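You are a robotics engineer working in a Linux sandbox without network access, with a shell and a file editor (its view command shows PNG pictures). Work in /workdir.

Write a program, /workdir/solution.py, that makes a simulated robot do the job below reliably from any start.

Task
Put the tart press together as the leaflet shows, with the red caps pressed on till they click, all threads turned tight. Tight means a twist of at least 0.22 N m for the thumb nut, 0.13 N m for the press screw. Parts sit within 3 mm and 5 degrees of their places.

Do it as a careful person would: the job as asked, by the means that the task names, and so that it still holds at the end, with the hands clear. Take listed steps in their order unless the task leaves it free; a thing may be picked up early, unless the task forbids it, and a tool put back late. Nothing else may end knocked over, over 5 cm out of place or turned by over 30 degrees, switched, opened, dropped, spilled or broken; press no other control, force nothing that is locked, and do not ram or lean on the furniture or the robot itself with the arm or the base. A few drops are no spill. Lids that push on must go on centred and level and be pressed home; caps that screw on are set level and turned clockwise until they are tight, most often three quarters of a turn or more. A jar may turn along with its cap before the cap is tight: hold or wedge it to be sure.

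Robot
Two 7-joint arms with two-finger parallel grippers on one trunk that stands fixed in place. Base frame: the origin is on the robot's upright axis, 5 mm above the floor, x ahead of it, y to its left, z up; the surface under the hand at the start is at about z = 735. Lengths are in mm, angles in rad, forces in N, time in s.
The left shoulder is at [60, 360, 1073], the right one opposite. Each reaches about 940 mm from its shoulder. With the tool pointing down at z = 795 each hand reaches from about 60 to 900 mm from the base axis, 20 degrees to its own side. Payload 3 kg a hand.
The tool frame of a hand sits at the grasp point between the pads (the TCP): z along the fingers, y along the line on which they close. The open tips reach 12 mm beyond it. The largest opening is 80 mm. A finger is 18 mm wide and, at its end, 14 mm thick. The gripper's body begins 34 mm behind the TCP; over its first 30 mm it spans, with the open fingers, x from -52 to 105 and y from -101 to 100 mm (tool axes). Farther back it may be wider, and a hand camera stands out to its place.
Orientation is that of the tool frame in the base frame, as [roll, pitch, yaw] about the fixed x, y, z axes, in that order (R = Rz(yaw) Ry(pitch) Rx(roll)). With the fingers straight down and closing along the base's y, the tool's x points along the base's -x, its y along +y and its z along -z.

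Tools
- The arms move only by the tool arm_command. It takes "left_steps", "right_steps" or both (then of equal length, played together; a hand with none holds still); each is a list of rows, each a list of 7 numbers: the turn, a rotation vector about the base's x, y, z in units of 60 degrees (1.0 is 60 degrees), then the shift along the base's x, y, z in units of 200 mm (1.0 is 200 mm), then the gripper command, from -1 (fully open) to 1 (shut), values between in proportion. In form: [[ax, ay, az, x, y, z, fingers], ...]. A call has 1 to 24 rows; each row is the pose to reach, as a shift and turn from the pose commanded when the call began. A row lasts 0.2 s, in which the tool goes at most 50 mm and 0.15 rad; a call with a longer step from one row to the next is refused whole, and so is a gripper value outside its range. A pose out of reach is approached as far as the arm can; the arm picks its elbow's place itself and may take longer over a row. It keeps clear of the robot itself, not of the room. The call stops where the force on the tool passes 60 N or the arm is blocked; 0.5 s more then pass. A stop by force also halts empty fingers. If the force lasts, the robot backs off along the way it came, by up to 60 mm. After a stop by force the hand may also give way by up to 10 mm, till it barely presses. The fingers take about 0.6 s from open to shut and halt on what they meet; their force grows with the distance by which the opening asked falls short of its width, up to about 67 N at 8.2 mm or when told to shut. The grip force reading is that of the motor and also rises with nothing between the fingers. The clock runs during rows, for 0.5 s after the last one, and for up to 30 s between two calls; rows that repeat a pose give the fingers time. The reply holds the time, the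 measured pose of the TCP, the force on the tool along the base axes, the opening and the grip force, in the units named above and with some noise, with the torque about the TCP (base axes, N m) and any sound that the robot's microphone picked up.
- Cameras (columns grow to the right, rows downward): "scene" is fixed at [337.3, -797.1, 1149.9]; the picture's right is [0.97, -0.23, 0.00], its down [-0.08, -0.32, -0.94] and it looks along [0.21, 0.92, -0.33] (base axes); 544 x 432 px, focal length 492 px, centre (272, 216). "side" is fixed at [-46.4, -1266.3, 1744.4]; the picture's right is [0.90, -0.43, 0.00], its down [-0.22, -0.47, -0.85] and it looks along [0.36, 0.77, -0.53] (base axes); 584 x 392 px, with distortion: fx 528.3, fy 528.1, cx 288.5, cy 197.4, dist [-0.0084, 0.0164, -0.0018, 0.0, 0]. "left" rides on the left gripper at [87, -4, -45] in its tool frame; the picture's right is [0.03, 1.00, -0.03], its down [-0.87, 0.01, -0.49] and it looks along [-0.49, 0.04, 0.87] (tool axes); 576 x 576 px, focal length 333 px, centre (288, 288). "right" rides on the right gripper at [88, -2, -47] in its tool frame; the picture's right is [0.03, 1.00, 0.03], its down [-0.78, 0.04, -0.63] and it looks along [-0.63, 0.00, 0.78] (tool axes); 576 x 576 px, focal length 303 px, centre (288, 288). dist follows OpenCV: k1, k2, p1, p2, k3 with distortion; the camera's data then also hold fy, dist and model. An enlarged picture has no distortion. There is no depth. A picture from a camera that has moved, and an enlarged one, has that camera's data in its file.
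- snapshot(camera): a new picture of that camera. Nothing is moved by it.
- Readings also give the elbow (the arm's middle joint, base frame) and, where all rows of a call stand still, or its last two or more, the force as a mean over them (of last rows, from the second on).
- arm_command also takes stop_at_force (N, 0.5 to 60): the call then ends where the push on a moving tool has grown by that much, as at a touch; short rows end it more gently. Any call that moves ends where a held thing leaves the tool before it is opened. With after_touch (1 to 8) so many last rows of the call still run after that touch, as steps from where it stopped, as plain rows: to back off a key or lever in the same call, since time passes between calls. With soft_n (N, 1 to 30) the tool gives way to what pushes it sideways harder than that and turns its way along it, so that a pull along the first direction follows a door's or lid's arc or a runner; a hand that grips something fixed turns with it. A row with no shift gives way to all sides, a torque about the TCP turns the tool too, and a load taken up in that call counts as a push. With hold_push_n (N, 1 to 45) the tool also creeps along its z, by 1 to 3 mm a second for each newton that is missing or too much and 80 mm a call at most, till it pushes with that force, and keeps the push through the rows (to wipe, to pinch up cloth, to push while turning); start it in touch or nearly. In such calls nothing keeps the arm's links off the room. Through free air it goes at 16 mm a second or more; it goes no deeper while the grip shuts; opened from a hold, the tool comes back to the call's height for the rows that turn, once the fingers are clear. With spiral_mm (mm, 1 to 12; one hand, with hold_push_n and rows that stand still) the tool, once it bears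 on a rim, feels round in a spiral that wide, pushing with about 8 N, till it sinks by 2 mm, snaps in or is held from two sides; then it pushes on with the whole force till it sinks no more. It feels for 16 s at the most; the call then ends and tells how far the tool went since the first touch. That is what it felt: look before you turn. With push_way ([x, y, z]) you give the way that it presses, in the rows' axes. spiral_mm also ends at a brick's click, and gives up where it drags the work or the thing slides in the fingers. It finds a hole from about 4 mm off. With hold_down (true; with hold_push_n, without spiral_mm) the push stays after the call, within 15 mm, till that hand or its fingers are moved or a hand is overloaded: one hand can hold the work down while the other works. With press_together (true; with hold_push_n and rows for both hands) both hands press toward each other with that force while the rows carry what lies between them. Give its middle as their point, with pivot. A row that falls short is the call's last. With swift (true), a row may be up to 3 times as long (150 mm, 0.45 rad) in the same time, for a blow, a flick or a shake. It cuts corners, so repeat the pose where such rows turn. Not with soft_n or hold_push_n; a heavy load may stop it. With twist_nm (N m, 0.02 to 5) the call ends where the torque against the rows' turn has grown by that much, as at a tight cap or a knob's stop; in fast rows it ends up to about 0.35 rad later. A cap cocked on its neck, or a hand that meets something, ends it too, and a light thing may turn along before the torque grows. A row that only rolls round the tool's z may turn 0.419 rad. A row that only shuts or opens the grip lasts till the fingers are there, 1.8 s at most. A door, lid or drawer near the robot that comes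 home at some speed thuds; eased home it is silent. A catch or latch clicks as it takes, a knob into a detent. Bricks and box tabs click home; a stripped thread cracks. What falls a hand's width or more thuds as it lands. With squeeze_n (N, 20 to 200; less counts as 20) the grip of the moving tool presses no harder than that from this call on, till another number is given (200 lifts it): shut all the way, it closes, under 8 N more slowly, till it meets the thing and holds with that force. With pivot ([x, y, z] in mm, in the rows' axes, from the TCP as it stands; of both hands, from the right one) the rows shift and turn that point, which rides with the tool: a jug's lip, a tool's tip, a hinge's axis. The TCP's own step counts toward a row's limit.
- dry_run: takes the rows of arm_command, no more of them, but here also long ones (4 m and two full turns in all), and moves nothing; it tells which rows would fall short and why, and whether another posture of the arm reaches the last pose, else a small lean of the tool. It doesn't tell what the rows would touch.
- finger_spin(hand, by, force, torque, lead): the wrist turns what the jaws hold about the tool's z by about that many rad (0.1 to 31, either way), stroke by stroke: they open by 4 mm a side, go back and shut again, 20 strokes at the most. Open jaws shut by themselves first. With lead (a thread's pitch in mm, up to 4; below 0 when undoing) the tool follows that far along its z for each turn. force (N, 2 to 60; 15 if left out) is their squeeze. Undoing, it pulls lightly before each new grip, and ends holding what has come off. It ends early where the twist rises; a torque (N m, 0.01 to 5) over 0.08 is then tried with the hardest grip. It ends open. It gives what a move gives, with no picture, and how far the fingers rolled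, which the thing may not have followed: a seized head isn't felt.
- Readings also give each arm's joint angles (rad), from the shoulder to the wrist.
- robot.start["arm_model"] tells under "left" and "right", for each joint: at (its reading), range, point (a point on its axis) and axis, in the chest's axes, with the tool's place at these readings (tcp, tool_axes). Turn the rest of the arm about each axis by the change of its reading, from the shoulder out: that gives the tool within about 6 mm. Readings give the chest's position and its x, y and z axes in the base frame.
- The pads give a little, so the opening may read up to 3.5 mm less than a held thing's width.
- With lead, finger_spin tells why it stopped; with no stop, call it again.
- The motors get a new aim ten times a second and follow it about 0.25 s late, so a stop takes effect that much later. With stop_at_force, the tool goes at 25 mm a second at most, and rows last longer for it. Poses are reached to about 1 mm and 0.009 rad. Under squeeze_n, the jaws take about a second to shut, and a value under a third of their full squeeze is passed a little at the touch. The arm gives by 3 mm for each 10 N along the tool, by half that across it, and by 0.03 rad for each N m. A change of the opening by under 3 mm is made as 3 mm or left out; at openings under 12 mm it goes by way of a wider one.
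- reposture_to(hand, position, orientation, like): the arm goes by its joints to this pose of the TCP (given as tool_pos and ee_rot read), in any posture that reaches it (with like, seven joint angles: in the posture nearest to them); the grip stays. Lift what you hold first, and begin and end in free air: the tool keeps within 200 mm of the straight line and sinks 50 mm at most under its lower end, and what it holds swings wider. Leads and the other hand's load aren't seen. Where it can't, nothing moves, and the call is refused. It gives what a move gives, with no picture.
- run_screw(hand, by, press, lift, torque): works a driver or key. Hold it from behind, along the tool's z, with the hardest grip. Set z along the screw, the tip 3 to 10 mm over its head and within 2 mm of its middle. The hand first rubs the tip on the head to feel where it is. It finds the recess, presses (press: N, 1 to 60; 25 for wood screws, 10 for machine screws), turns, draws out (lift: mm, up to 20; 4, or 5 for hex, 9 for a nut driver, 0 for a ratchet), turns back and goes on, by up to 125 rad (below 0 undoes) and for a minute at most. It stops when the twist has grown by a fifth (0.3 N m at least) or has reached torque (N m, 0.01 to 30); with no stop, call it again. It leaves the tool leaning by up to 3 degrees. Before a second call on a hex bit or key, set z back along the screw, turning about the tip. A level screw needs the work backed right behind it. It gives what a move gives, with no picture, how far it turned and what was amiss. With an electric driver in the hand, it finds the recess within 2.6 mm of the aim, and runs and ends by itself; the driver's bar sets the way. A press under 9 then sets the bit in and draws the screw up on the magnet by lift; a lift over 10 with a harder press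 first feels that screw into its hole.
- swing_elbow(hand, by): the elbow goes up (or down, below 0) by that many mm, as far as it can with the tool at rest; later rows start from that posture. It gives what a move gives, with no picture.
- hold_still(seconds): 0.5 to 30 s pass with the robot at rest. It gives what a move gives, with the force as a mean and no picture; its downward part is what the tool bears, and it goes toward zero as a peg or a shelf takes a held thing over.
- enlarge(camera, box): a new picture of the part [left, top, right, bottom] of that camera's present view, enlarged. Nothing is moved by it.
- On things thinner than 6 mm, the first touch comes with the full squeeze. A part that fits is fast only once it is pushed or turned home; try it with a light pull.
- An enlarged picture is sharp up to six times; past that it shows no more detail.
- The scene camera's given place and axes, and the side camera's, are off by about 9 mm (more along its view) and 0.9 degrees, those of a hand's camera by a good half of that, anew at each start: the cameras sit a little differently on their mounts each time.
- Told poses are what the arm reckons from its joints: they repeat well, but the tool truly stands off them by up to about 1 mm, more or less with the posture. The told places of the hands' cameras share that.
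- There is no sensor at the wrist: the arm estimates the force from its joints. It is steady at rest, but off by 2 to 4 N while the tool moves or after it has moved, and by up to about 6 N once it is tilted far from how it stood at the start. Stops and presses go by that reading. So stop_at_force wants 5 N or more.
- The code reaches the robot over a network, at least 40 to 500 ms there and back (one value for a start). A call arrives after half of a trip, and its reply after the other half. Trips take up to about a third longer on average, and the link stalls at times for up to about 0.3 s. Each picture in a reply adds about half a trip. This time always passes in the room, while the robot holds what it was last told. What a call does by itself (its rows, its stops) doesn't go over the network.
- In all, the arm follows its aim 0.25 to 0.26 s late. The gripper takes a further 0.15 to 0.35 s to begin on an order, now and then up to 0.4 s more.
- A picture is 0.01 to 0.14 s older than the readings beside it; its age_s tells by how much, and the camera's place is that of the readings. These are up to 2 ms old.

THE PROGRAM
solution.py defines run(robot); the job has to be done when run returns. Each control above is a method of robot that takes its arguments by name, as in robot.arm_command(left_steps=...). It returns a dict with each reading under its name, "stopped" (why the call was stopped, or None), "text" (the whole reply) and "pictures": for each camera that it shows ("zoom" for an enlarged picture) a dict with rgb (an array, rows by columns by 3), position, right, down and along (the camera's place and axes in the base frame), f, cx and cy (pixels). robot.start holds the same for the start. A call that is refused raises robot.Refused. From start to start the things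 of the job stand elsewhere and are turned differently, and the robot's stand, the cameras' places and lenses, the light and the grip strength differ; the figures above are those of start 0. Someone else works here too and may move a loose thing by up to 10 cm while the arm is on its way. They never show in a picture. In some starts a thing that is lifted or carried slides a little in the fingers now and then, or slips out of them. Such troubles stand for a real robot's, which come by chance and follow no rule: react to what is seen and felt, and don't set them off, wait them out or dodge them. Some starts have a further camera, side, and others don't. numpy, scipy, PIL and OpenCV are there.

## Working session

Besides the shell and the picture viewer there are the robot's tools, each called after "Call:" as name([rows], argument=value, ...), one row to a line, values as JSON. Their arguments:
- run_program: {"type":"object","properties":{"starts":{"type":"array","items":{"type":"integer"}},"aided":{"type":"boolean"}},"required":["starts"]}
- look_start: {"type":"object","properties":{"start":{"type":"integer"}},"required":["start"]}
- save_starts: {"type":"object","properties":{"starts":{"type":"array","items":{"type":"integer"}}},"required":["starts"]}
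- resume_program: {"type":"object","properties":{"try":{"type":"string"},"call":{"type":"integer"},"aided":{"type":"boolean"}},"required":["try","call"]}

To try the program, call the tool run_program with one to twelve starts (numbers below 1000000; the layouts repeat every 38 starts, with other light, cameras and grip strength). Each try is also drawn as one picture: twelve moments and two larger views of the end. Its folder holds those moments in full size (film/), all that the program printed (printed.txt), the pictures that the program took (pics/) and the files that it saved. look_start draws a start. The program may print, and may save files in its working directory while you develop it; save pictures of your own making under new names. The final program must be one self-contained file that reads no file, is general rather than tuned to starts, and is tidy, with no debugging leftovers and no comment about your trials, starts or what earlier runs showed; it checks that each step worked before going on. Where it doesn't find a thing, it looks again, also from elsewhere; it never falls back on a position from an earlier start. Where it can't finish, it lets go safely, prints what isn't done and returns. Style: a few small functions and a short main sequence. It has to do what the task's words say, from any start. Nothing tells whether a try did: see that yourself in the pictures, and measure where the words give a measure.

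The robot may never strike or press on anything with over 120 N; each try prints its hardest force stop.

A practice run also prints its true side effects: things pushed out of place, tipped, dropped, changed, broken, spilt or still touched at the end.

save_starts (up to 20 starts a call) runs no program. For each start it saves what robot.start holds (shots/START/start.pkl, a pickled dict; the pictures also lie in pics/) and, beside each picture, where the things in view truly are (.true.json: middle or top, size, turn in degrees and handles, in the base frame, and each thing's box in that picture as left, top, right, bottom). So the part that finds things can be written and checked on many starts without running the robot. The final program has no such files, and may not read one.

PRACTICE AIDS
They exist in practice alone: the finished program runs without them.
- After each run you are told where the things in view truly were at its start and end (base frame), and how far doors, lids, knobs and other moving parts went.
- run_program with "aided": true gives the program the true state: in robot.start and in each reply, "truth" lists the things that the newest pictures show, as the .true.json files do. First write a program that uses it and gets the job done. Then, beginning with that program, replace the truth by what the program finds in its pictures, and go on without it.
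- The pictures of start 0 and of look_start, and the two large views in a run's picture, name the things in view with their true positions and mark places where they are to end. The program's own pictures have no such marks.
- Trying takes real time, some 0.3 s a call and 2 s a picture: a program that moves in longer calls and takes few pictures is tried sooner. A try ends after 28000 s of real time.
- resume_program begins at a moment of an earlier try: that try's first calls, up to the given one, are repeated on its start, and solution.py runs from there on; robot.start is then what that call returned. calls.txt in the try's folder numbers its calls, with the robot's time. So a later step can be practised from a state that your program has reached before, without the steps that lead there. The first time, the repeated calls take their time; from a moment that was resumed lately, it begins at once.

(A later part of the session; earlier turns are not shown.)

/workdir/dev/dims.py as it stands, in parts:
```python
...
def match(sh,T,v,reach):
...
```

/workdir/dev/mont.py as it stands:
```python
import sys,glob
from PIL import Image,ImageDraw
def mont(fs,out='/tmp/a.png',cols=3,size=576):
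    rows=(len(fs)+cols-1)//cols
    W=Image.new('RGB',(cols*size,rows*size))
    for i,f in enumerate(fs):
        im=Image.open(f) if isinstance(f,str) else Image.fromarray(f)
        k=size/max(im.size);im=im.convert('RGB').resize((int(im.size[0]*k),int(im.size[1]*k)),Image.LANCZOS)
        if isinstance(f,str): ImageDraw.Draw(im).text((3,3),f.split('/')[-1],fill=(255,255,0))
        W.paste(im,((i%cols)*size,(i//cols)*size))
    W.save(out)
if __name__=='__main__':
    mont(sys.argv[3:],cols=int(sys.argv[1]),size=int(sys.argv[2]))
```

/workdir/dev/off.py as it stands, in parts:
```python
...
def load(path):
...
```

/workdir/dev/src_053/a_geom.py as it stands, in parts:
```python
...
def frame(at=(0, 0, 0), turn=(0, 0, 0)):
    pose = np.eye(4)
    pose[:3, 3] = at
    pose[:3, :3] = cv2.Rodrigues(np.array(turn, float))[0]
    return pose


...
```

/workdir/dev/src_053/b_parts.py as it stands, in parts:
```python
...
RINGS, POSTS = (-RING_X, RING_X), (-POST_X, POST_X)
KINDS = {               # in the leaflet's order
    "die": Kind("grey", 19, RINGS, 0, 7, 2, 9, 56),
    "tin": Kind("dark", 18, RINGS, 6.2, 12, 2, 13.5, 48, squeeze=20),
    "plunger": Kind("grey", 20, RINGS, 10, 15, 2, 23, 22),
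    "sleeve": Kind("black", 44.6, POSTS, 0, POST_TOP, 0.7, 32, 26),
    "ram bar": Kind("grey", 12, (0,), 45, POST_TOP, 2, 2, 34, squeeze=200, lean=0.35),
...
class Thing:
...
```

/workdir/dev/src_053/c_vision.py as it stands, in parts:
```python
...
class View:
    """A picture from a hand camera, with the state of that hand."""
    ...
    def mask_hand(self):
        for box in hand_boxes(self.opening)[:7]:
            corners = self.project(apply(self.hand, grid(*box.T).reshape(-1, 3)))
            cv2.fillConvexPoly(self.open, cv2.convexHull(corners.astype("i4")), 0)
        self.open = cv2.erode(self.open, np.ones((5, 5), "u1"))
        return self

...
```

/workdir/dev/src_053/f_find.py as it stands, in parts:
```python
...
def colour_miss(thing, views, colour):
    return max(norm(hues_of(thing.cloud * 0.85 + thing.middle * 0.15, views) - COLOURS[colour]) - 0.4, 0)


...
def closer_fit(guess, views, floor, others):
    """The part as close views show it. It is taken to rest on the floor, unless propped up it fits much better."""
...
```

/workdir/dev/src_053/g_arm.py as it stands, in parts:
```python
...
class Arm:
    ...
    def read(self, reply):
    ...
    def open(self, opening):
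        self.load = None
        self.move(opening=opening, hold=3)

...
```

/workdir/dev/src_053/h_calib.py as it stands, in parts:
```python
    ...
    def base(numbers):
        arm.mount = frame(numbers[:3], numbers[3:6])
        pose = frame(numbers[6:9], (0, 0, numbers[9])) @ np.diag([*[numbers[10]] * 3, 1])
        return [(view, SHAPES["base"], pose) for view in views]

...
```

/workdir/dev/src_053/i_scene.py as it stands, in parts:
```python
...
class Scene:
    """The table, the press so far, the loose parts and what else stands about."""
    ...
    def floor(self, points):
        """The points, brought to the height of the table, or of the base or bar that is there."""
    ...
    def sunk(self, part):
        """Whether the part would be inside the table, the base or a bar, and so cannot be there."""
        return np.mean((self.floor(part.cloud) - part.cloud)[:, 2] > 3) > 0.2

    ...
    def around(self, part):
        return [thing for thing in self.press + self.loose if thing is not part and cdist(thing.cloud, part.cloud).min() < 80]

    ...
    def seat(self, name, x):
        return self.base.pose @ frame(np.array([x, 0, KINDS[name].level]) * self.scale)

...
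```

```bash
cd /workdir && cat dev/src/i_scene.py | grep -v '# dev$'; grep -n "WORK_AREA" dev/src/*.py; grep -h "inspected" runs/04*/notes.txt | sed 's/UPSET//' | awk '{n=$2; s=$NF; if (s>0.2) a[n]=a[n]" "s} END {for (k in a) print k, a[k]}' | while read k rest; do echo "$k: $(echo $rest | tr ' ' '\n' | sort -n | head -14 | tr '\n' ' ') (n=$(echo $rest | wc -w))"; done; python3 - <<'E'
from PIL import Image, ImageDraw
import glob,os,json
fs=sorted(glob.glob('/workdir/runs/053_start36/pics/*.png'),key=lambda f:int(os.path.basename(f).split('_')[0]))
sel=[]
for f in fs:
    if int(os.path.basename(f).split('_')[0])<230: continue
    j=f[:-4]+'.json'
    if os.path.exists(j):
        d=json.load(open(j))
        if d['position'][2]<900: sel.append((f,d['position']))
print(len(sel))
m=Image.new('RGB',(5*380,4*380))
for i,(f,p) in enumerate(sel[:20]):
    im=Image.open(f).convert('RGB').resize((380,380)); ImageDraw.Draw(im).text((5,5),os.path.basename(f)+str([round(x) for x in p]),fill='yellow'); m.paste(im,((i%5)*380,(i//5)*380))
m.save('/tmp/a.png')
E
```

```text
# ---------------------------------------------------------------- what is where

class Scene:
    """The table, the press so far, the loose parts and what else stands about."""

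    def __init__(self, arms):
        self.arms, self.loose, self.placed, self.clutter = arms, [], [], []
        self.pending = None         # the job whose part may be in its place, but is not yet known to be home
        self.mounted = {}           # by name, the job that set such a part in last
        self.snags = []             # poses of the hand at which a job went wrong
        views, bases = [], []
        for arm in arms:
            arm.swing(arm.rest)
        for arm in arms:
            views += survey(arm)
            bases.append(calibrate(arm, views[-len(SURVEY):]))
            arm.swing(arm.rest)
        *at, yaw, self.scale = np.mean(bases, 0)
        self.shapes = {name: shape.scaled(self.scale) for name, shape in SHAPES.items()}
        self.base = Thing("base", self.shapes["base"], frame(at, (0, 0, yaw)))
        self.table = at[2] - PLATE * self.scale
        self.first_images = [view.image for view in views]
        edges = EdgeMap(views, self.table, *WORK_AREA)
        self.wall, self.leaflet = find_wall(views, self.table), find_leaflet(edges, self.scale)
        self.read_table(edges)

    def read_table(self, edges):
        """Find the parts that stand upright, the wooden block, the parts that lie, and the rest."""
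        taken = self.taken([self.base], 3)
        self.loose = pick_out([part for name in list(KINDS)[:-1] for part in self.standing(edges, name)
                               if part.score > 0.6 and taken(part.cloud).mean() < 0.4], self.missing())
        known = [self.base, *self.loose]
        known += find_block(edges, self.scale, self.taken(known, 12))
        taken = self.taken(known, 5)
        self.loose += pick_out([part for name in set(self.missing()) if not self.shapes[name].boxes for part in
                                find_resting(edges, name, self.shapes[name], edges.cells(0)[::3, ::3], known, taken, 6)
                                if part.score > 1.4 and taken(part.cloud).mean() < 0.4], self.missing())
        self.read_clutter(edges)

    def read_clutter(self, edges):
        known = [self.base, *self.loose]
        self.clutter = find_block(edges, self.scale, self.taken(known, 12))
        self.clutter += find_dishes(edges, self.taken(known + self.clutter, 12))

    def missing(self):
        wanted = Counter(name for name in KINDS for _ in self.free_seats(name))
        return list((wanted - Counter(part.name for part in self.loose)).elements())

    def standing(self, edges, name, foot=0):
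        return find_standing(edges, name, self.shapes[name], KINDS[name].rim * self.scale, KINDS[name].colour, 8, foot)

    def guesses(self, edges, name):
        """The likeliest places of a part that has gone astray, which may also lie on the base or a bar."""
        known = [part for part in self.press if part.name == name]
        known += [part for part in self.loose if not part.shape.boxes or KINDS[part.name].colour == KINDS[name].colour]
        taken = self.taken(known + self.clutter, 4, -20)
        if self.shapes[name].boxes:
            found = [part for foot in (0, 10, 20) for part in self.standing(edges, name, foot)]
        else:
            found = [*self.standing(edges, name),
                     *find_resting(edges, name, self.shapes[name], self.floor(edges.cells(0)[::3, ::3]), known, taken, 12)]
        return pick_out([part for part in found if taken(part.cloud).mean() < 0.4], [name] * 4)

    def floor(self, points):
        """The points, brought to the height of the table, or of the base or bar that is there."""
        heights = np.full(points.shape[:-1], self.table)
        for thing in self.press + self.loose:
            for _, corner in thing.shape.boxes:
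                over = (abs(apply(inv(thing.pose), points)) < corner)[..., :2].all(-1)
                heights = np.maximum(heights, over * (thing.at[2] + corner[2]))
        return np.concatenate([points[..., :2], heights[..., None]], -1)

    def sunk(self, part):
        """Whether the part would be inside the table, the base or a bar, and so cannot be there."""
        return np.mean((self.floor(part.cloud) - part.cloud)[:, 2] > 3) > 0.2

    def taken(self, things, margin, border=0):
        """A test for places that lie on these things, or by the leaflet or the wall."""
        def test(points):
            card = apply(inv(self.leaflet.pose), points)
            return ((tree.query(points[..., :2], distance_upper_bound=margin)[0] < margin)
                    | (card[..., 0] > -margin) & (abs(card[..., 1]) < self.leaflet.shape.radius + margin)
                    | (apply(inv(self.wall), points)[..., 1] > -25 - margin - border))

        tree = cKDTree(clouds(things)[:, :2])
        return test

    @property
    def press(self):
        return [self.base] + [part.put(self.base.pose @ part.pose) for part in self.placed]

    def obstacles(self, but=None):
        return clouds(thing for thing in [self.leaflet, *self.clutter, *self.press, *self.loose] if thing is not but)

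    def around(self, part):
        return [thing for thing in self.press + self.loose if thing is not part and cdist(thing.cloud, part.cloud).min() < 80]

    def other(self, arm):
        return self.arms[1 - self.arms.index(arm)]

    def width(self, part):
        return 2 * part.shape.radius if part.shape.boxes else KINDS[part.name].width * self.scale

    def is_upset(self, bar):
        return bar.shape is not self.shapes[bar.name]

    def seat(self, name, x):
        return self.base.pose @ frame(np.array([x, 0, KINDS[name].level]) * self.scale)

    def seat_for(self, job):
        name = job.part.name
        return min((self.seat(name, x) for x in KINDS[name].seats), key=lambda seat: norm(seat - job.place))

    def free_seats(self, name):
        return [x for x in KINDS[name].seats
                if not any(part.name == name and abs(part.at[0] - x) < 20 for part in self.placed)]

    def sight_base(self, view, others=()):
        """Take the base's place from this view, as the arm reckons it in its present posture."""
        seen = refine(self.base, [view], (1, 1, 1, 0, 0, 0.005), (2, 1.2, 0.7), [*self.press[1:], *others])
        if seen.score > 0.3:
            self.base = seen


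dev/src/f_find.py:1:WORK_AREA = (280, -620), (990, 640)
dev/src/i_scene.py:23:        edges = EdgeMap(views, self.table, *WORK_AREA)
dev/src/k_work.py:82:    edges = EdgeMap(views, scene.table, *WORK_AREA)
inspected: 0.23 0.26 0.29 0.34 0.34 0.35 0.36 0.36 0.38 0.44 0.44 0.44 0.45 0.45  (n=274)
14
```

View /tmp/a.png

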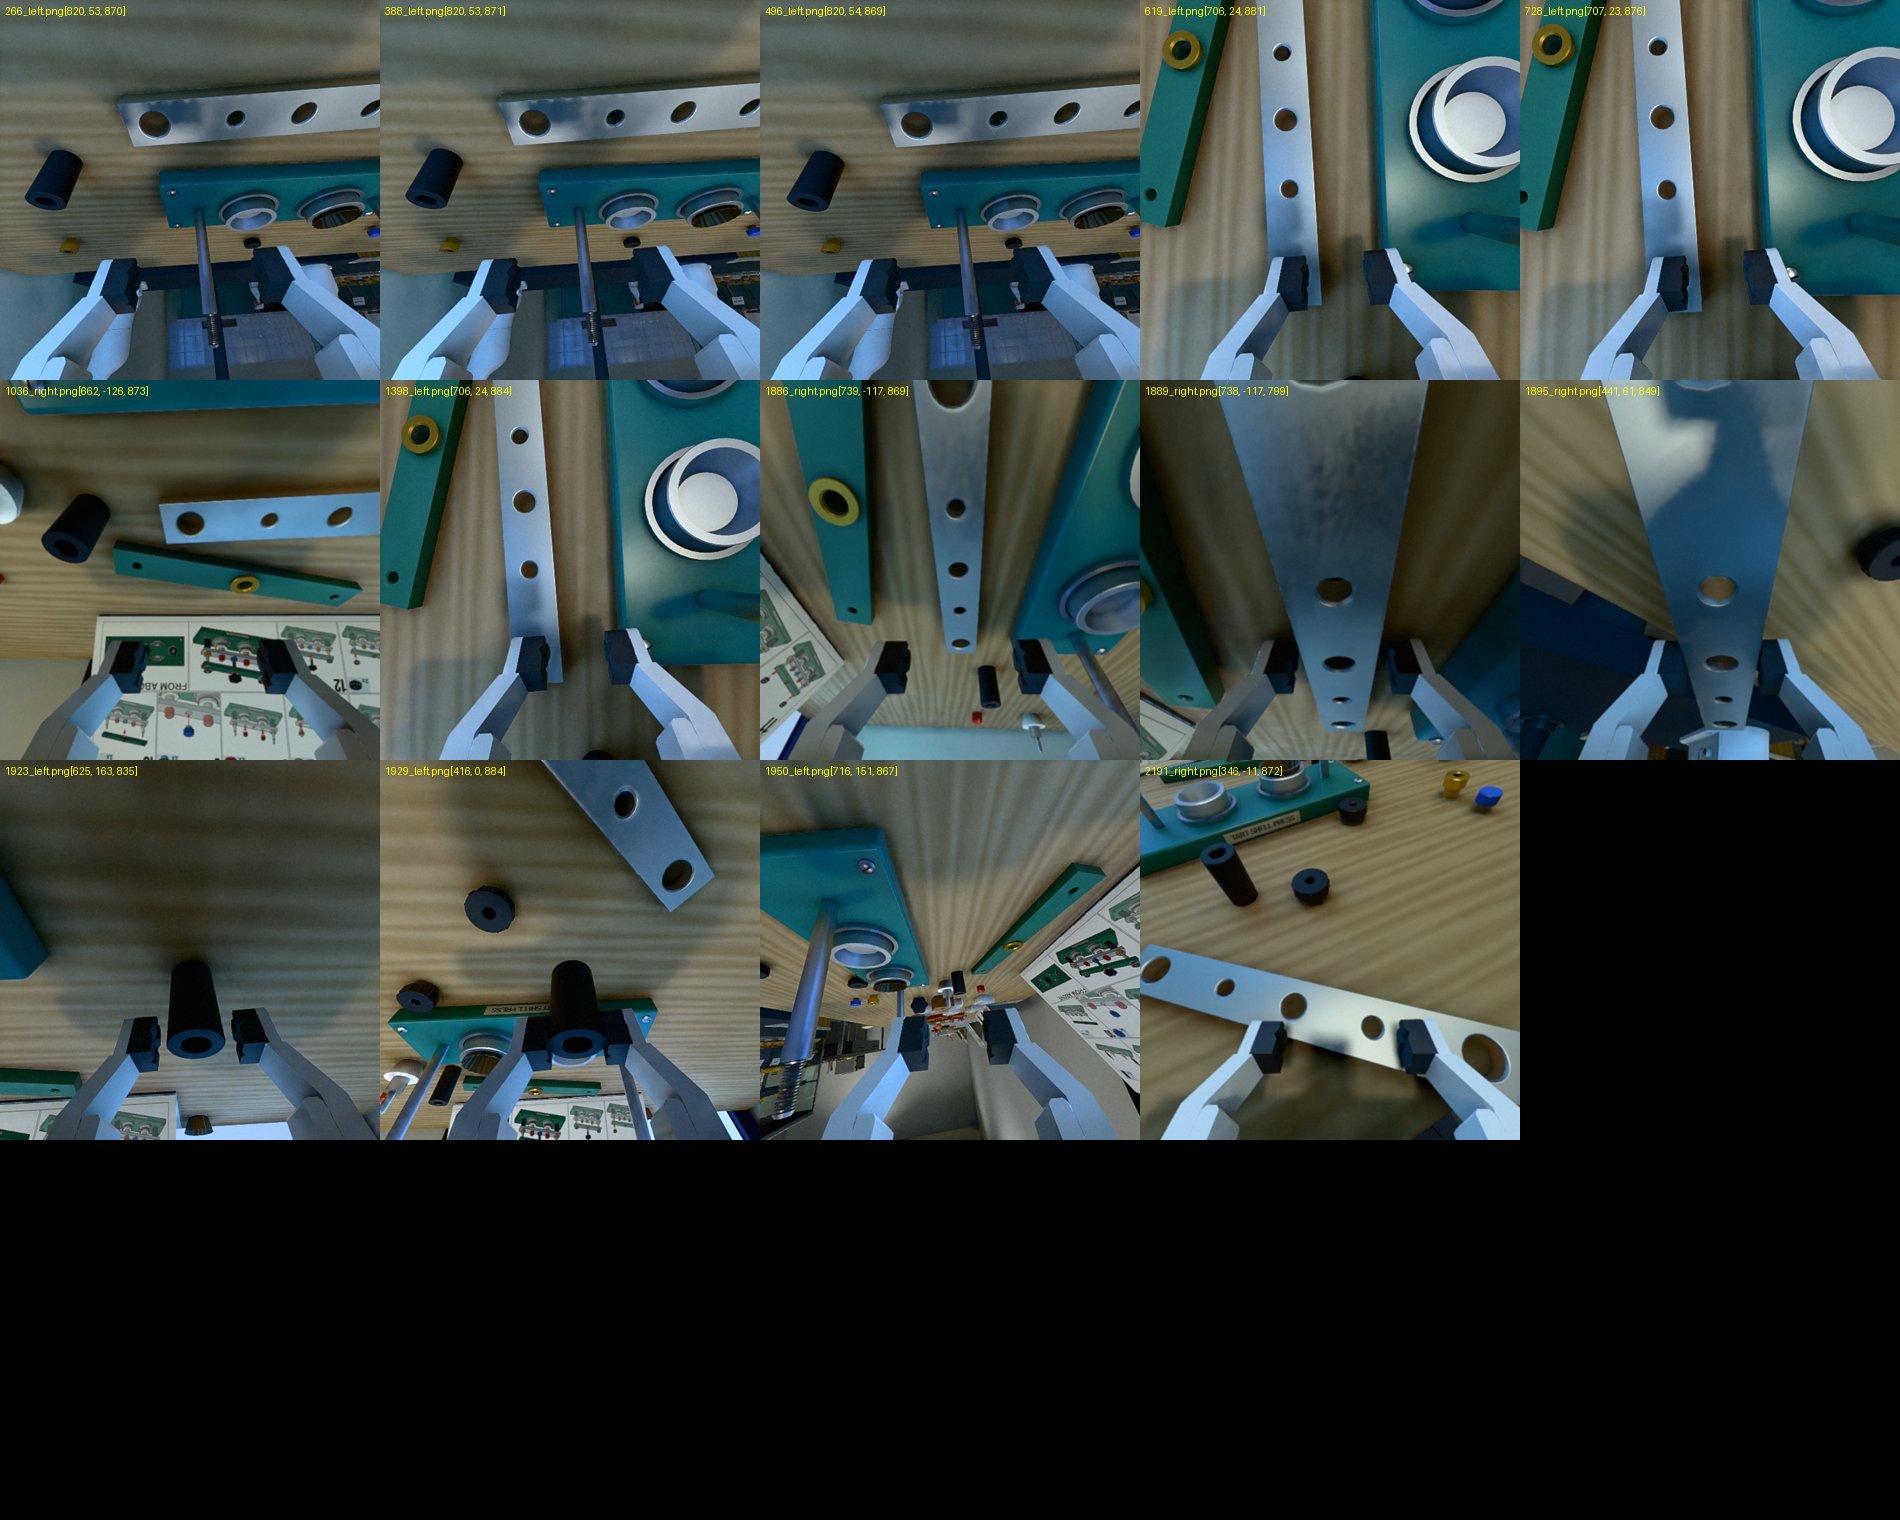

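```bash
cd /workdir && python3 - <<'E'
import glob,re
rows=[]
for f in sorted(glob.glob('runs/0[34]*/notes.txt')):
    if f<'runs/039': continue
    L=open(f).read().splitlines()
    for i,l in enumerate(L):
        m=re.match(r'(\d+) inspected ([a-z ]+) ([-\d.]+) (\[.*\]) ([\d.]+) ([-\d.]+)',l)
        if m:
            nxt=[x for x in L[i:i+400] if 'loose '+m.group(2) in x][:1]
            rows.append((m.group(2),float(m.group(6)),f[5:16],m.group(1),m.group(3),m.group(4),m.group(5),nxt[0].split()[-1] if nxt else ''))
for r in sorted(rows):
    if 0.2<r[1]<0.56: print(*r)
print(len(rows))
E
sed -n 1,181p dev/src/f_find.py | grep -n "def closer_fit" -A28; grep -n "def colour_miss" -A22 dev/src/*.py | cut -d- -f3- | cut -c1-170; cat dev/t15.py; sed -n 1,60p dev/off.py
```

```text
bridge 0.29 043_start24 685 0.00 [702.63 -48.07 6.87] 0.00 0.90
bridge 0.34 039_start14 1198 0.35 [741.09 27.82 7.64] 0.00 0.25
bridge 0.34 039_start14 1370 0.00 [742.53 23.16 7.53] 0.00 0.26
bridge 0.34 039_start14 1442 0.34 [742.47 23.36 7.68] 0.00 0.28
bridge 0.34 039_start14 1517 0.34 [742.28 23.25 7.55] 0.00 0.26
bridge 0.34 039_start14 979 0.00 [741.13 28.94 7.36] 0.00 0.26
bridge 0.35 039_start14 1051 0.34 [741.62 27.81 7.44] 0.00 0.28
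bridge 0.35 039_start14 1123 0.35 [741.30 26.76 5.05] 0.85 0.28
bridge 0.35 039_start14 1270 0.34 [741.30 26.80 5.12] 0.79 0.31
bridge 0.35 039_start14 1589 0.34 [742.41 23.14 7.44] 0.00 
bridge 0.35 039_start14 797 0.83 [740.27 34.75 7.50] 0.00 0.28
bridge 0.35 039_start14 872 0.35 [740.18 34.25 4.87] 0.76 0.31
screw 0.23 047_start45 723 1.88 [861.17 -293.92 20.81] 72.73 0.60
screw 0.26 047_start46 322 0.35 [576.29 12.20 27.76] 19.63 0.54
screw 0.34 044_start14 1056 0.48 [593.14 13.84 190.31] 19.33 0.29
screw 0.34 047_start46 273 1.16 [567.93 -91.35 26.30] 15.76 0.54
screw 0.35 047_start46 288 0.79 [580.25 -2.25 29.30] 15.87 0.54
screw 0.36 044_start14 1127 0.34 [593.46 13.75 189.74] 18.40 0.31
screw 0.36 047_start46 307 0.56 [590.75 -108.68 11.84] 58.90 0.54
screw 0.38 047_start46 1023 1.51 [639.23 -112.13 21.09] 72.73 0.54
screw 0.44 040_start19 1128 1.73 [811.62 11.08 20.12] 72.73 0.58
screw 0.44 041_start24 1116 0.89 [590.67 51.87 37.20] 23.26 
screw 0.44 044_start10 1139 0.00 [415.14 -1.17 21.71] 72.73 0.52
screw 0.45 039_start13 1094 0.00 [381.74 16.75 21.81] 72.73 0.54
screw 0.45 044_start14 1500 0.48 [596.34 15.87 191.13] 2.23 0.51
screw 0.45 048_start56 990 0.00 [379.58 -0.51 20.68] 72.73 0.54
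screw 0.46 046_start51 969 0.00 [380.55 -0.68 21.71] 72.73 0.45
screw 0.46 046_start65 836 0.00 [423.18 -18.38 20.81] 72.73 0.56
screw 0.47 039_start11 724 0.00 [503.73 -35.45 20.69] 72.73 0.54
screw 0.47 039_start16 731 1.72 [731.11 -89.46 20.78] 72.73 0.62
screw 0.48 040_start17 1099 0.00 [380.10 1.27 20.56] 72.73 0.58
screw 0.48 044_start14 1200 0.36 [596.14 16.39 191.11] 2.43 0.51
screw 0.48 044_start14 1276 0.48 [596.18 16.56 190.75] 1.87 0.50
screw 0.48 044_start14 1354 0.48 [596.58 16.60 190.79] 1.72 0.50
screw 0.48 044_start14 1427 0.48 [596.24 16.24 191.09] 1.72 0.53
screw 0.48 044_start14 1576 0.45 [595.97 16.49 191.40] 1.24 0.48
screw 0.48 044_start14 1881 0.49 [596.07 16.48 191.55] 1.66 
screw 0.48 044_start14 983 0.49 [596.26 16.46 191.01] 2.12 0.48
screw 0.48 047_start46 1089 0.00 [379.90 -39.27 20.82] 72.73 0.54
screw 0.49 039_start16 815 0.00 [420.37 0.80 20.69] 72.73 0.59
screw 0.49 044_start14 1651 0.48 [596.22 16.25 191.40] 1.84 0.50
screw 0.49 044_start14 1727 0.49 [596.29 16.18 191.21] 1.76 0.52
screw 0.49 044_start14 1805 0.49 [596.11 16.24 191.30] 1.63 0.49
screw 0.49 044_start14 961 0.00 [596.43 16.55 191.22] 1.71 0.52
screw 0.49 047_start49 831 0.00 [420.84 4.17 20.50] 72.73 0.60
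screw 0.5 043_start1/ 720 0.00 [380.90 16.73 21.99] 72.73 0.56
screw 0.5 043_start3/ 1133 0.00 [423.99 26.55 21.07] 72.73 0.52
screw 0.5 044_start6/ 815 0.00 [420.73 -4.40 20.44] 72.73 0.48
screw 0.5 047_start45 823 0.00 [419.52 -0.56 20.69] 74.07 0.50
screw 0.5 049_start58 750 0.00 [421.12 5.67 21.39] 72.73 0.59
screw 0.51 043_start26 834 0.00 [512.89 -38.25 21.26] 72.73 0.69
screw 0.51 047_start46 1056 0.00 [435.11 0.75 21.48] 72.73 0.43
screw 0.52 040_start17 1015 1.90 [633.51 -196.50 21.10] 72.73 0.61
screw 0.52 040_start18 1011 0.00 [382.16 -16.35 20.77] 73.86 0.54
screw 0.52 040_start21 997 1.62 [565.77 -294.21 20.63] 72.73 0.50
screw 0.52 041_start25 859 0.00 [420.75 4.96 21.75] 72.73 0.52
screw 0.52 046_start54 722 1.91 [700.02 -101.05 20.89] 72.73 0.60
screw 0.52 047_start45 790 1.87 [862.79 -284.48 20.77] 72.73 0.60
screw 0.52 048_start61 817 0.00 [380.98 0.64 21.37] 72.73 0.54
screw 0.52 049_start59 987 1.85 [564.78 -293.77 20.45] 72.73 0.56
screw 0.52 049_start63 1089 0.00 [420.83 -5.50 21.73] 72.73 0.59
screw 0.53 040_start20 766 0.00 [420.40 -5.03 21.70] 72.73 0.58
screw 0.53 048_start55 338 1.37 [599.20 -196.70 20.89] 72.73 0.50
screw 0.53 048_start55 953 0.00 [380.11 -0.53 20.74] 72.73 0.53
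screw 0.53 048_start57 831 0.00 [420.02 -0.51 20.39] 72.73 0.57
screw 0.53 049_start59 1071 0.00 [421.36 -1.61 20.28] 72.73 0.61
screw 0.54 040_start21 1158 0.00 [460.70 -40.28 20.17] 72.73 0.65
screw 0.54 044_start27 893 0.56 [584.16 -200.68 20.90] 72.73 
screw 0.54 048_start61 733 1.84 [747.51 -222.75 21.08] 72.73 0.54
screw 0.55 040_start19 1161 0.00 [451.54 -41.18 20.17] 72.73 0.63
screw 0.55 044_start27 1201 0.57 [584.27 -200.71 20.81] 72.73 
screw 0.55 044_start27 1355 0.57 [584.21 -200.74 20.86] 72.73 
screw 0.55 044_start27 1509 0.56 [584.17 -200.65 20.71] 72.73 
screw 0.55 044_start27 1586 0.55 [584.29 -200.69 20.88] 72.73 
screw 0.55 044_start27 1663 0.55 [584.25 -200.75 20.76] 72.73 
screw 0.55 044_start27 970 0.54 [584.30 -200.80 20.88] 72.73 
339
111:def closer_fit(guess, views, floor, others):
112-    """The part as close views show it. It is taken to rest on the floor, unless propped up it fits much better."""
113-    def fitted(groups, shifts, doubt):
114-        for things in groups:
115-            things = [best_shift(thing, views, shifts, 2, others, 0.5) for thing in things]
116-            for thing, roll in product(sorted(things, key=lambda thing: -thing.score)[:3], guess.shape.rolls):
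117-                rolled = lengthwise(thing.put(thing.pose @ yawed(roll)), views, others)
118-                yield refine(rolled, views, doubt, (4, 3, 2, 1.5, 1, 0.6), others)
119-
120-    def evidence(thing):
121-        count = sum(len(view.outline(thing.shape, thing.pose, others)[0]) for view in views)
122-        return (thing.score - 0.3) * count * (0.75 + 0.25 * (thing in resting) + 0.03 * thing.pose[2, 2])
123-
124-    rests, props = likely_fits(guess, floor)
125-    shifts = grid(spread(-15, 15, 3), spread(-15, 15, 3), spread(-8, 16, 4)).reshape(-1, 3)
126-    resting = list(fitted(rests, level_shifts(24, 2), (3, 3, 0.5, 0, 0, 0.2)))
127-    if guess.shape.boxes: note('   sides', [max(evidence(thing) for thing in resting[n:n + 9]) for n in range(0, len(resting), 9)])  # dev
128-    return max(*resting, *fitted(props, shifts, (3, 3, 3, 0.2, 0.2, 0.2)), key=evidence)
129-
130-
131-def find_block(edges, scale, taken):
132-    shapes = [Shape(boxes=[((-32, -wide, 0), (32, wide, high))], scale=scale) for wide, high in ((32, 40), (20, 64))]
133-    return pick_out([block for shape in shapes for block in find_standing(edges, "block", shape, shape.height, "wood", 20)
134-                     if block.at[0] > 380 and not taken(block.at) and block.score > 0.3], ["block"])
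135-
136-
137-def find_dishes(edges, taken, height=22):
138-    """The dishes and other wide, low things, each as a cloud of points that covers it."""
139-    cells, rims = edges.cells(height), norm(edges.at(height - 2), axis=2) > 0.45
dev/src/f_find.py:21:def colour_miss(thing, views, colour):
    return max(norm(hues_of(thing.cloud * 0.85 + thing.middle * 0.15, views) - COLOURS[colour]) - 0.4, 0)


def bare_die(part, views, others):
    """Whether what seems to be a tin is the hollow of a die, which has the same edges but is not dark."""
    tops = [apply(die.pose, circle(0, 0.93 * die.shape.radius, die.shape.height, 40)[0])
            for die in others if (part.name, die.name) == ("tin", "die") and norm(die.middle - part.middle) < 15]
    if tops: note('   bare', [hues_of(top, views, 75)[0] - hues_of(part.cloud, views)[0] for top in tops])  # dev
    return any(hues_of(top, views, 75)[0] - hues_of(part.cloud, views)[0] < 0.65 for top in tops)


def judged(thing, views, colour, doubt, reaches=(3, 2, 1)):
    """The thing refined on its nearest views; its edges and colour add to its score."""
    views = nearest_views(views, thing.cloud)
    if not views:
        return thing
    seen = best(refine(thing.put(thing.pose @ yawed(roll)), views, doubt, reaches) for roll in thing.shape.rolls)
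    seen.score += thing.score - 0.5 * colour_miss(seen, views, colour)
    return seen


def lengthwise(thing, views, others):
# t15.py RUN keep name from to : redo an inspect offline
exec(open('/workdir/dev/off.py').read())
import re
for run,k,name,a,b in zip(*[iter(sys.argv[1:])]*5):
    sc=restore(f'runs/{run}/s{k}.pkl'); V=logged(run,int(a),int(b))[-4:]; sc.loose=[p for p in sc.loose if p.name!=name]
    l=[l for l in open(f'runs/{run}/notes.txt') if l.startswith(b+' inspected')][0]; at=np.array([float(x) for x in re.findall(r'-?\d+\.\d+',l)][1:4])+(0,0,sc.table)
    sh=sc.shapes[name]
    if sh.boxes: g=best(best_shift(Thing(name,sh,frame((*at[:2],sc.table),(0,0,t))),V,level_shifts(6,2),2) for t in np.arange(0,np.pi,0.03))
    else: g=Thing(name,sh,frame(at-sh.cloud.mean(0)))
    t0=time.time(); s=closer_fit(g,V,sc.floor(g.middle),sc.around(g))
    print(run,b,name,s.at,s.middle,f'tilt {np.degrees(np.arccos(s.pose[2,2].clip(-1,1))):.0f} score {s.score:.2f} miss {colour_miss(s,V,KINDS[name].colour):.2f}',sc.is_upset(s),sc.sunk(s),f'{time.time()-t0:.0f}s')
    cv2.imwrite('/tmp/a.png',np.hstack([cv2.getRectSubPix(overlay(v,[s],sc.around(g)),(250,250),tuple(map(float,v.project(at[None])[0]))) for v in V])[...,::-1])
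# offline helpers: load sources and logged pictures
import glob,pickle,types,sys,time,numpy as np,cv2
sys.path.insert(0,'/workdir/dev')
from mont import mont
np.set_printoptions(precision=2,suppress=True,linewidth=200)
for f in sorted(glob.glob('/workdir/dev/src/[a-y]*.py')): exec(compile(open(f).read(),f,'exec'))
def load(path):
    L=pickle.load(open(path,'rb'));arms={s:types.SimpleNamespace(side=s,mount=np.eye(4),sign=1 if s=='left' else -1) for s in('left','right')};V=[];truth=None
    for l in L:
        if not isinstance(l,dict): truth=l;continue
        a=arms[l['side']];a.pose=np.eye(4);a.pose[:3,:3]=l['R'];a.pose[:3,3]=l['p'];a.opening=l['w']
        if 'mount' in l: a.mount=l['mount']
        
        if l['rgb'].ndim<3: l['rgb']=cv2.imdecode(l['rgb'],1)
        v=View(l,a);v.rgb=l['rgb'];v.tag=l['tag'];V.append(v)
    return V,arms,truth
def overlay(v,things,others=()):
    im=v.rgb.copy()
    for t in things:
        for u in v.outline(t.shape,t.pose,others)[1]: cv2.circle(im,tuple((u*16).round().astype(int)),12,(255,0,255),-1,cv2.LINE_AA,4)
    return im
NAMES={'press die':'die','fluted tart tin':'tin','press plunger':'plunger','stop sleeve':'sleeve','guide bush':'bush','ram bar':'ram bar','thrust pad':'pad','press bridge':'bridge','plunger cap':'cap','thumb nut':'nut'}
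def views_of(run,st):
    import json,re
    start=pickle.load(open(f'/workdir/shots/{st}/start.pkl','rb')); robot=types.SimpleNamespace(start=start)
    arms={s:Arm(robot,s) for s in('left','right')}; off={s:inv(View(start['pictures'][s],a).told)@a.pose for s,a in arms.items()}; cal={}
    for l in open(run+'/notes.txt'):
        if ' cal ' in l: cal[l.split()[2]]=np.array([float(x) for x in re.findall(r'-?\d+\.\d+',l)])/[1,1,1,1e3,1e3,1e3,1,1,1,1e3,1e3]
    V=[]
    for f in sorted(glob.glob(run+'/pics/*.json')):
        n,side=f.split('/')[-1][:-5].split('_')
        if int(n)==0 or side not in arms: continue
        pic=json.load(open(f)); pic['rgb']=cv2.imread(f[:-4]+'png')[...,::-1].copy(); a=arms[side]; a.mount=frame(cal[side][:3],cal[side][3:6])
        v=View(pic,a); v.hand=v.told@off[side]; v.rgb=pic['rgb']; v.tag=int(n); V.append(v.mask_hand())
    return V,(cal['left']+cal['right'])/2
def survey_of(st):
    if st not in (0,1,3,5,6,8,10,11):
        V,n=views_of(glob.glob(f'/workdir/runs/01[67]_start{st}')[0],st)
        return V[:7]+V[10:17],frame(n[6:9],(0,0,n[9])),n[10],None
    M=pickle.load(open('/workdir/dev/cal.pkl','rb'))
    V,arms,truth=load(f'/workdir/runs/008_start{st}/log.pkl')
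    for s in arms: arms[s].mount=frame(M[st,s][:3],M[st,s][3:6])
    n=(M[st,'left']+M[st,'right'])/2
    return [v.mask_hand() for v in V[:7]+V[8:15]],frame(n[6:9],(0,0,n[9])),n[10],truth

def note(*a): print(*a)
def show(*a): pass
class _U(pickle.Unpickler):
    def persistent_load(self, n): return None if n in ('robot','image') else globals()[n]
def restore(path):
    sc=_U(open(path,"rb")).load()
    for a in sc.arms: a.shoulder=(60,360*a.sign)
    return sc
class _P(pickle.Pickler):
    def persistent_id(self, o):
        if isinstance(o, type) and globals().get(o.__name__) is o and o.__module__ == Arm.__module__: return o.__name__
def scene_of(st):
    import os
    path=f'/workdir/dev/scene{st}.pkl'
    if os.path.exists(path):
```

```bash
cd /workdir && python3 - <<'E'
import glob,re
rows=[]
for f in sorted(glob.glob('runs/0[345]*/notes.txt')):
    if f<'runs/034': continue
    L=open(f).read().splitlines()
    for i,l in enumerate(L):
        m=re.match(r'(\d+) inspected ([a-z ]+) ([-\d.]+) (\[.*\]) ([\d.]+) ([-\d.]+)',l)
        if m and m.group(2) not in ('screw','bridge','ram bar'):
            nxt=[x for x in L[i:i+400] if 'loose '+m.group(2) in x][:1]
            rows.append((float(m.group(6)),m.group(2),f[5:16],m.group(1),m.group(3),m.group(4),m.group(5),nxt[0].split()[-1] if nxt else ''))
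for r in sorted(rows):
    if 0.15<r[0]<0.66: print(*r)
print(len(rows))
E
cat dev/src/h_calib.py | grep -v '# dev$' | head -60
```

```text
0.17 die 035_start9/ 81 1.43 [536.76 70.45 28.50] 120.12 0.76
0.56 pad 040_start19 721 1.30 [772.51 -352.12 11.00] 90.00 0.85
0.56 plunger 035_start23 258 1.55 [699.58 179.79 22.61] 70.20 0.53
0.58 nut 049_start63 956 2.41 [670.28 96.97 9.68] 0.00 0.75
0.61 bush 049_start63 505 1.78 [418.10 -437.14 7.74] 180.00 0.70
0.62 cap 041_start27 615 2.03 [546.63 24.28 10.45] 90.00 
0.63 pad 035_start7/ 635 0.00 [411.96 11.18 11.60] 58.25 0.92
0.63 tin 044_start2/ 257 0.00 [379.32 -39.88 13.50] 0.00 0.68
0.64 plunger 040_start18 293 1.80 [559.87 291.96 24.62] 0.00 0.66
0.65 bush 035_start23 994 1.99 [646.59 438.97 7.22] 180.00 0.66
0.65 bush 039_start13 555 0.00 [415.15 160.76 13.15] 90.00 0.68
0.65 bush 049_start63 538 0.00 [375.84 9.52 13.12] 68.11 0.64
241
PADS = Shape(boxes=[((-8.5, y, -5.4), (8.5, y + 9.2, 11.2)) for y in (40, -49.2)])
SURVEY = [(560, 300, 0), (760, 300, 0), (740, 50, 0), (600, 50, -1.57), (560, 50, 0), (360, 50, 0), (360, 320, 0)]


def look_from(arm, poses):
    for pose in poses:
        with suppress(Trouble):
            arm.swing(pose)
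        arm.open(80)
        yield arm.look()


def survey(arm, shift=0):
    return list(look_from(arm, [downward((x - abs(shift) / 2, y * arm.sign + shift, 1080), yaw * arm.sign) for x, y, yaw in SURVEY]))


def find_base(views):
    edges = EdgeMap(views, 740, (380, -350), (850, 450))
    return max((match for scale in (0.94, 0.99) for foot in range(0, 37, 6) for match in
                edges.matches(SHAPES["base"].scaled(scale), 7 * scale, foot, 1, np.arange(0, np.pi, 0.06), 3)),
               key=lambda match: match[1])[0]


def calibrate(arm, views):
    """Set the arm's camera mount from its open pads and the base. Returns the base's x, y, z, yaw and scale."""
    def base(numbers):
        arm.mount = frame(numbers[:3], numbers[3:6])
        pose = frame(numbers[6:9], (0, 0, numbers[9])) @ np.diag([*[numbers[10]] * 3, 1])
        return [(view, SHAPES["base"], pose) for view in views]

    def base_and_pads(numbers):
        return base(numbers) + [(bare, PADS, bare.hand)] * 3

    bare, camera = copy(views[0]), views[0].told[:3, :3]
    bare.image = np.mean([view.image for view in views], 0)
    shifts = grid(spread(-13, 13, 1), spread(-13, 13, 1), spread(-24, 24, 1.5)).reshape(-1, 3)
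    pads = refine(best_shift(Thing("pads", PADS, bare.hand), [bare], shifts @ camera.T), [bare], (3, 3, 3, 0, 0, 0), (1.5, 1, 0.6))
    arm.mount = frame((bare.hand[:3, 3] - pads.at) @ camera)
    pose = find_base([view.mask_hand() for view in views])
    numbers = [*arm.mount[:3, 3], 0, 0, 0, *pose[:3, 3], turn_of(pose)[2], 0.965]
    doubt = [0.005] * 3 + [10] * 3 + [0.1]
    numbers = fit(base, numbers, (10, 8, 6, 4, 3), [0] * 3 + doubt + [0.02])
    numbers = fit(base_and_pads, numbers, (2, 2, 1.5, 1, 0.7), [3] * 3 + doubt + [0.02])
    over = [downward(numbers[6:9] + (0, 0, 190), -yaw * arm.sign) for yaw in (0, 1.57, 3.14)]
    views = [view.mask_hand() for view in look_from(arm, over)]
    numbers = fit(base_and_pads, numbers, (2, 1.5, 1, 0.7, 0.5), [3] * 3 + doubt + [0])
    base(numbers)
    return numbers[6:]
```

Call:
save_starts(starts=[36])

```text
shots/36: start.pkl, pics/000_scene.true.json, pics/000_right.true.json, pics/000_left.true.json, pics/000_side.true.json
```

```bash
cd /workdir && cat > dev/t19.py <<'E'
# rebuild the scene of a final-build run from its pictures; then redo the inspections (groups of close views)
exec(open('/workdir/dev/off.py').read())
import json,os
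def note(*a): pass
run,st,name=sys.argv[1:4]
start=pickle.load(open(f'/workdir/shots/{st}/start.pkl','rb')); robot=types.SimpleNamespace(start=start)
fs=iter([f for f in sorted(glob.glob(f'runs/{run}/pics/*.json'),key=lambda f:int(os.path.basename(f).split('_')[0])) if not os.path.basename(f).startswith('000')])
arms={s:Arm(robot,s) for s in('left','right')}; off={s:inv(View(start['pictures'][s],a).told)@a.pose for s,a in arms.items()}
def look(_=None):
    f=next(fs); n,side=os.path.basename(f)[:-5].split('_'); a=arms[side]
    pic=json.load(open(f)); pic['rgb']=cv2.imread(f[:-4]+'png')[...,::-1].copy()
    v=View(pic,a); v.hand=v.told@off[side]; v.rgb=pic['rgb']; v.tag=int(n); return v
Arm.look=look; Arm.swing=Arm.open=lambda *a:None
sc=Scene(list(arms.values())); print(len(sc.loose),sc.table,sc.scale)
sc.loose=[p for p in sc.loose if p.name not in('die','tin')]
sc.placed=[Thing('die',sc.shapes['die'],inv(sc.base.pose)@sc.seat('die',x)) for x in RINGS]
group=[];done=0
while done<14:
    v=look()
    if v.tag<225: continue
    if 860<v.hand[2,3]<1040 and abs(v.hand[2,2])>0.99 and (not group or norm((v.hand-group[0].hand)[:2,3])<130 and len(group)<4): group.append(v.mask_hand()); continue
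    if len(group)>=3:
        at=sc.floor(np.median([g.hand[:3,3] for g in group],0)); g=Thing(name,sc.shapes[name],frame(at))
        s=closer_fit(g,group,at,sc.around(g)); done+=1
        print([g.tag for g in group],s.middle,f'tilt {np.degrees(np.arccos(s.pose[2,2].clip(-1,1))):.0f} score {s.score:.2f} miss {colour_miss(s,group,KINDS[name].colour):.2f}',sc.sunk(s),flush=True)
    group=[v.mask_hand()] if 860<v.hand[2,3]<1040 and abs(v.hand[2,2])>0.99 else []
E
sleep 20; OMP_NUM_THREADS=1 timeout 550 python3 dev/t19.py 053_start36 36 tin
```

```text
18 747.1944050912108 0.9815536231996522
[232, 236, 240, 248] [639.71  -6.59 776.07] tilt 26 score 0.67 miss 0.22 False
[252, 257, 261] [740.49  64.2  751.81] tilt 180 score 0.33 miss 0.28 True
[271, 275, 280, 284] [728.75  67.27 751.84] tilt 104 score 0.30 miss 0.04 True
[342, 347, 351, 358] [630.46  -9.5  779.94] tilt 0 score 0.79 miss 0.19 False
[371, 375, 380, 384] [718.97  54.75 778.53] tilt 87 score 0.35 miss 0.00 False
[394, 398, 402, 406] [729.79  70.72 750.84] tilt 104 score 0.32 miss 0.22 True
[464, 468, 472, 479] [640.67  -8.31 775.29] tilt 32 score 0.59 miss 0.29 False
[483, 488, 492] [725.04  46.09 753.27] tilt 82 score 0.33 miss 0.00 True
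[501, 506, 510, 514] [741.07  79.96 751.8 ] tilt 180 score 0.30 miss 0.36 True
[571, 575, 579, 583] [630.51  -9.36 779.91] tilt 0 score 0.92 miss 0.19 False
[599, 603, 607, 611] [719.34  56.8  772.38] tilt 86 score 0.34 miss 0.00 False
[624, 628, 632, 636] [728.13  65.9  752.69] tilt 104 score 0.30 miss 0.09 True
[693, 697, 701, 708] [642.99  -6.37 771.73] tilt 52 score 0.63 miss 0.33 True
[712, 716, 720] [720.1   49.68 759.41] tilt 86 score 0.38 miss 0.00 True
```

```bash
cd /workdir && python3 - <<'E'
import glob
for f in sorted(glob.glob('runs/05[03]*/calls.txt')+glob.glob('runs/04[6-9]*/calls.txt')):
    R=[l.split() for l in open(f) if l.split()[0].isdigit()]
    sp=[(int(b[0]),round(float(b[1])-float(a[1]))) for a,b in zip(R,R[1:]) if b[3]=='finger_spin']
    groups=[]
    for n,t in sp:
        if not groups or n-groups[-1][-1][0]>14: groups.append([])
        groups[-1].append((n,t))
    print(f[5:16],R[-1][1],' | '.join(f"@{g[0][0]} "+' '.join(str(t) for _,t in g) for g in groups))
E
```

```text
046_start51 2472.0 @800 46 45 47 30 15 | @894 45 44 46 28 16 18 | @998 10 9 9 9 10 10 9 10 17 14
046_start52 2026.4 @731 45 46 52 17 | @818 44 44 42 20 | @875 9 9 9 9 9 10 9 9 9 18 14
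046_start53 2273.1 @599 45 46 55 19 11 65 13 | @710 45 45 54 11 45 | @774 10 10 10 9 10 10 19 14
046_start54 2212.7 @580 45 45 44 56 11 51 52 53 | @665 45 44 45 20 11 | @802 9 9 9 9 9 9 9 9 18 14
046_start65 2223.1 @683 45 45 44 40 13 | @901 44 44 44 42 18 | @962 9 9 9 9 9 9 9 10 18 13
047_start42 2285.6 @752 44 44 44 28 13 | @849 44 45 44 44 12 63 16 | @924 9 9 9 9 9 9 9 18 13
047_start45 2193.1 @562 45 44 45 54 12 | @656 45 46 45 55 10 33 | @852 9 9 10 10 9 10 9 10 19 15
047_start46 2665.3 @838 44 46 54 14 | @928 44 44 50 20 | @1118 9 9 9 9 9 9 9 16 14
047_start47 2261.7 @617 44 44 44 52 11 | @714 45 45 44 50 14 14 | @782 9 10 9 9 9 9 9 9 18 14
047_start49 2133.2 @695 44 44 44 41 10 | @756 45 44 44 51 50 33 | @860 9 9 9 9 9 9 9 9 18 14
048_start50 2321.4 @721 45 44 45 53 35 11 44 | @796 44 44 45 52 60 51 | @864 9 9 9 9 9 9 19 13
048_start55 2331.6 @824 45 46 45 40 15 | @888 45 45 45 39 15 | @982 9 9 9 9 9 9 9 14
048_start56 2751.8 @710 44 44 46 19 62 52 49 | @870 45 45 44 11 57 11 58 12 57 19 50 58 | @1019 9 9 9 9 9 9 9 15
048_start57 2263.1 @683 45 45 45 60 | @770 46 46 46 37 | @860 10 10 10 10 10 10 10 16 16
048_start61 1990.4 @613 45 46 45 28 15 | @677 46 45 46 18 14 | @846 9 9 9 10 9 9 10 9 9 17 14
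049_start58 1971.9 @621 46 47 45 18 17 | @682 45 45 45 27 15 | @779 9 9 9 10 9 9 9 10 17 14
049_start59 2243.1 @844 45 45 30 14 15 | @935 44 46 40 13 | @1100 9 9 9 9 9 9 18 14
049_start60 2101.5 @697 44 43 61 13 13 13 | @765 43 43 51 12 13 20 | @833 9 9 9 9 9 9 9 9 16 13
049_start62 2032.4 @771 46 44 45 47 | @828 44 44 46 10 | @889 9 9 9 9 9 9 9 9 10 18 14
049_start63 2368.1 @842 45 45 45 28 14 | @1021 46 45 46 18 16 | @1118 9 9 9 9 9 9 9 17 15
050_start28 2284.5 @721 43 43 43 26 13 | @919 43 42 43 43 13 13 | @988 9 9 9 9 9 9 9 13 13
050_start29 2144.3 @735 45 45 45 41 10 | @799 46 46 45 50 36 | @860 9 9 10 9 9 10 9 9 9 14 15
050_start30 3038.0 @726 43 42 53 10 45 56 9 54 9 57 39 | @835 43 42 45 48 33 17 46 56 45 46 40 10 44 44 45 57 | @1012 9 9 9 9 9 9 19 14
050_start31 1970.3 @553 45 45 46 59 | @643 46 46 55 21 31 22 78 28 | @725 10 9 10 9 9 9 9 9 15 16
050_start32 2342.5 @654 44 46 42 12 | @708 44 44 42 20
053_start33 3882.5 @614 44 43 43 46 59 70 49 9 51 31 10 53 30 10 38 10 46 46 46 29 9 | @824 44 43 44 73 10 49 49 48 18 57 58 49 49 46 45 47 47 31 9 56 | @1065 9 9 9 10 9 9 9 14 14
053_start34 2314.1 @719 44 45 44 19 15 | @816 44 44 45 28 13 | @877 9 10 9 10 9 9 10 9 10 18 14
053_start35 2306.2 @823 44 43 43 17 12 | @887 44 43 44 18 10 49 50 | @992 9 9 9 9 9 9 9 14 14
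053_start36 4281.6 
053_start37 2049.6 @722 45 45 41 14 | @779 45 46 41 14 | @888 9 9 10 10 9 9 9 18 15
```

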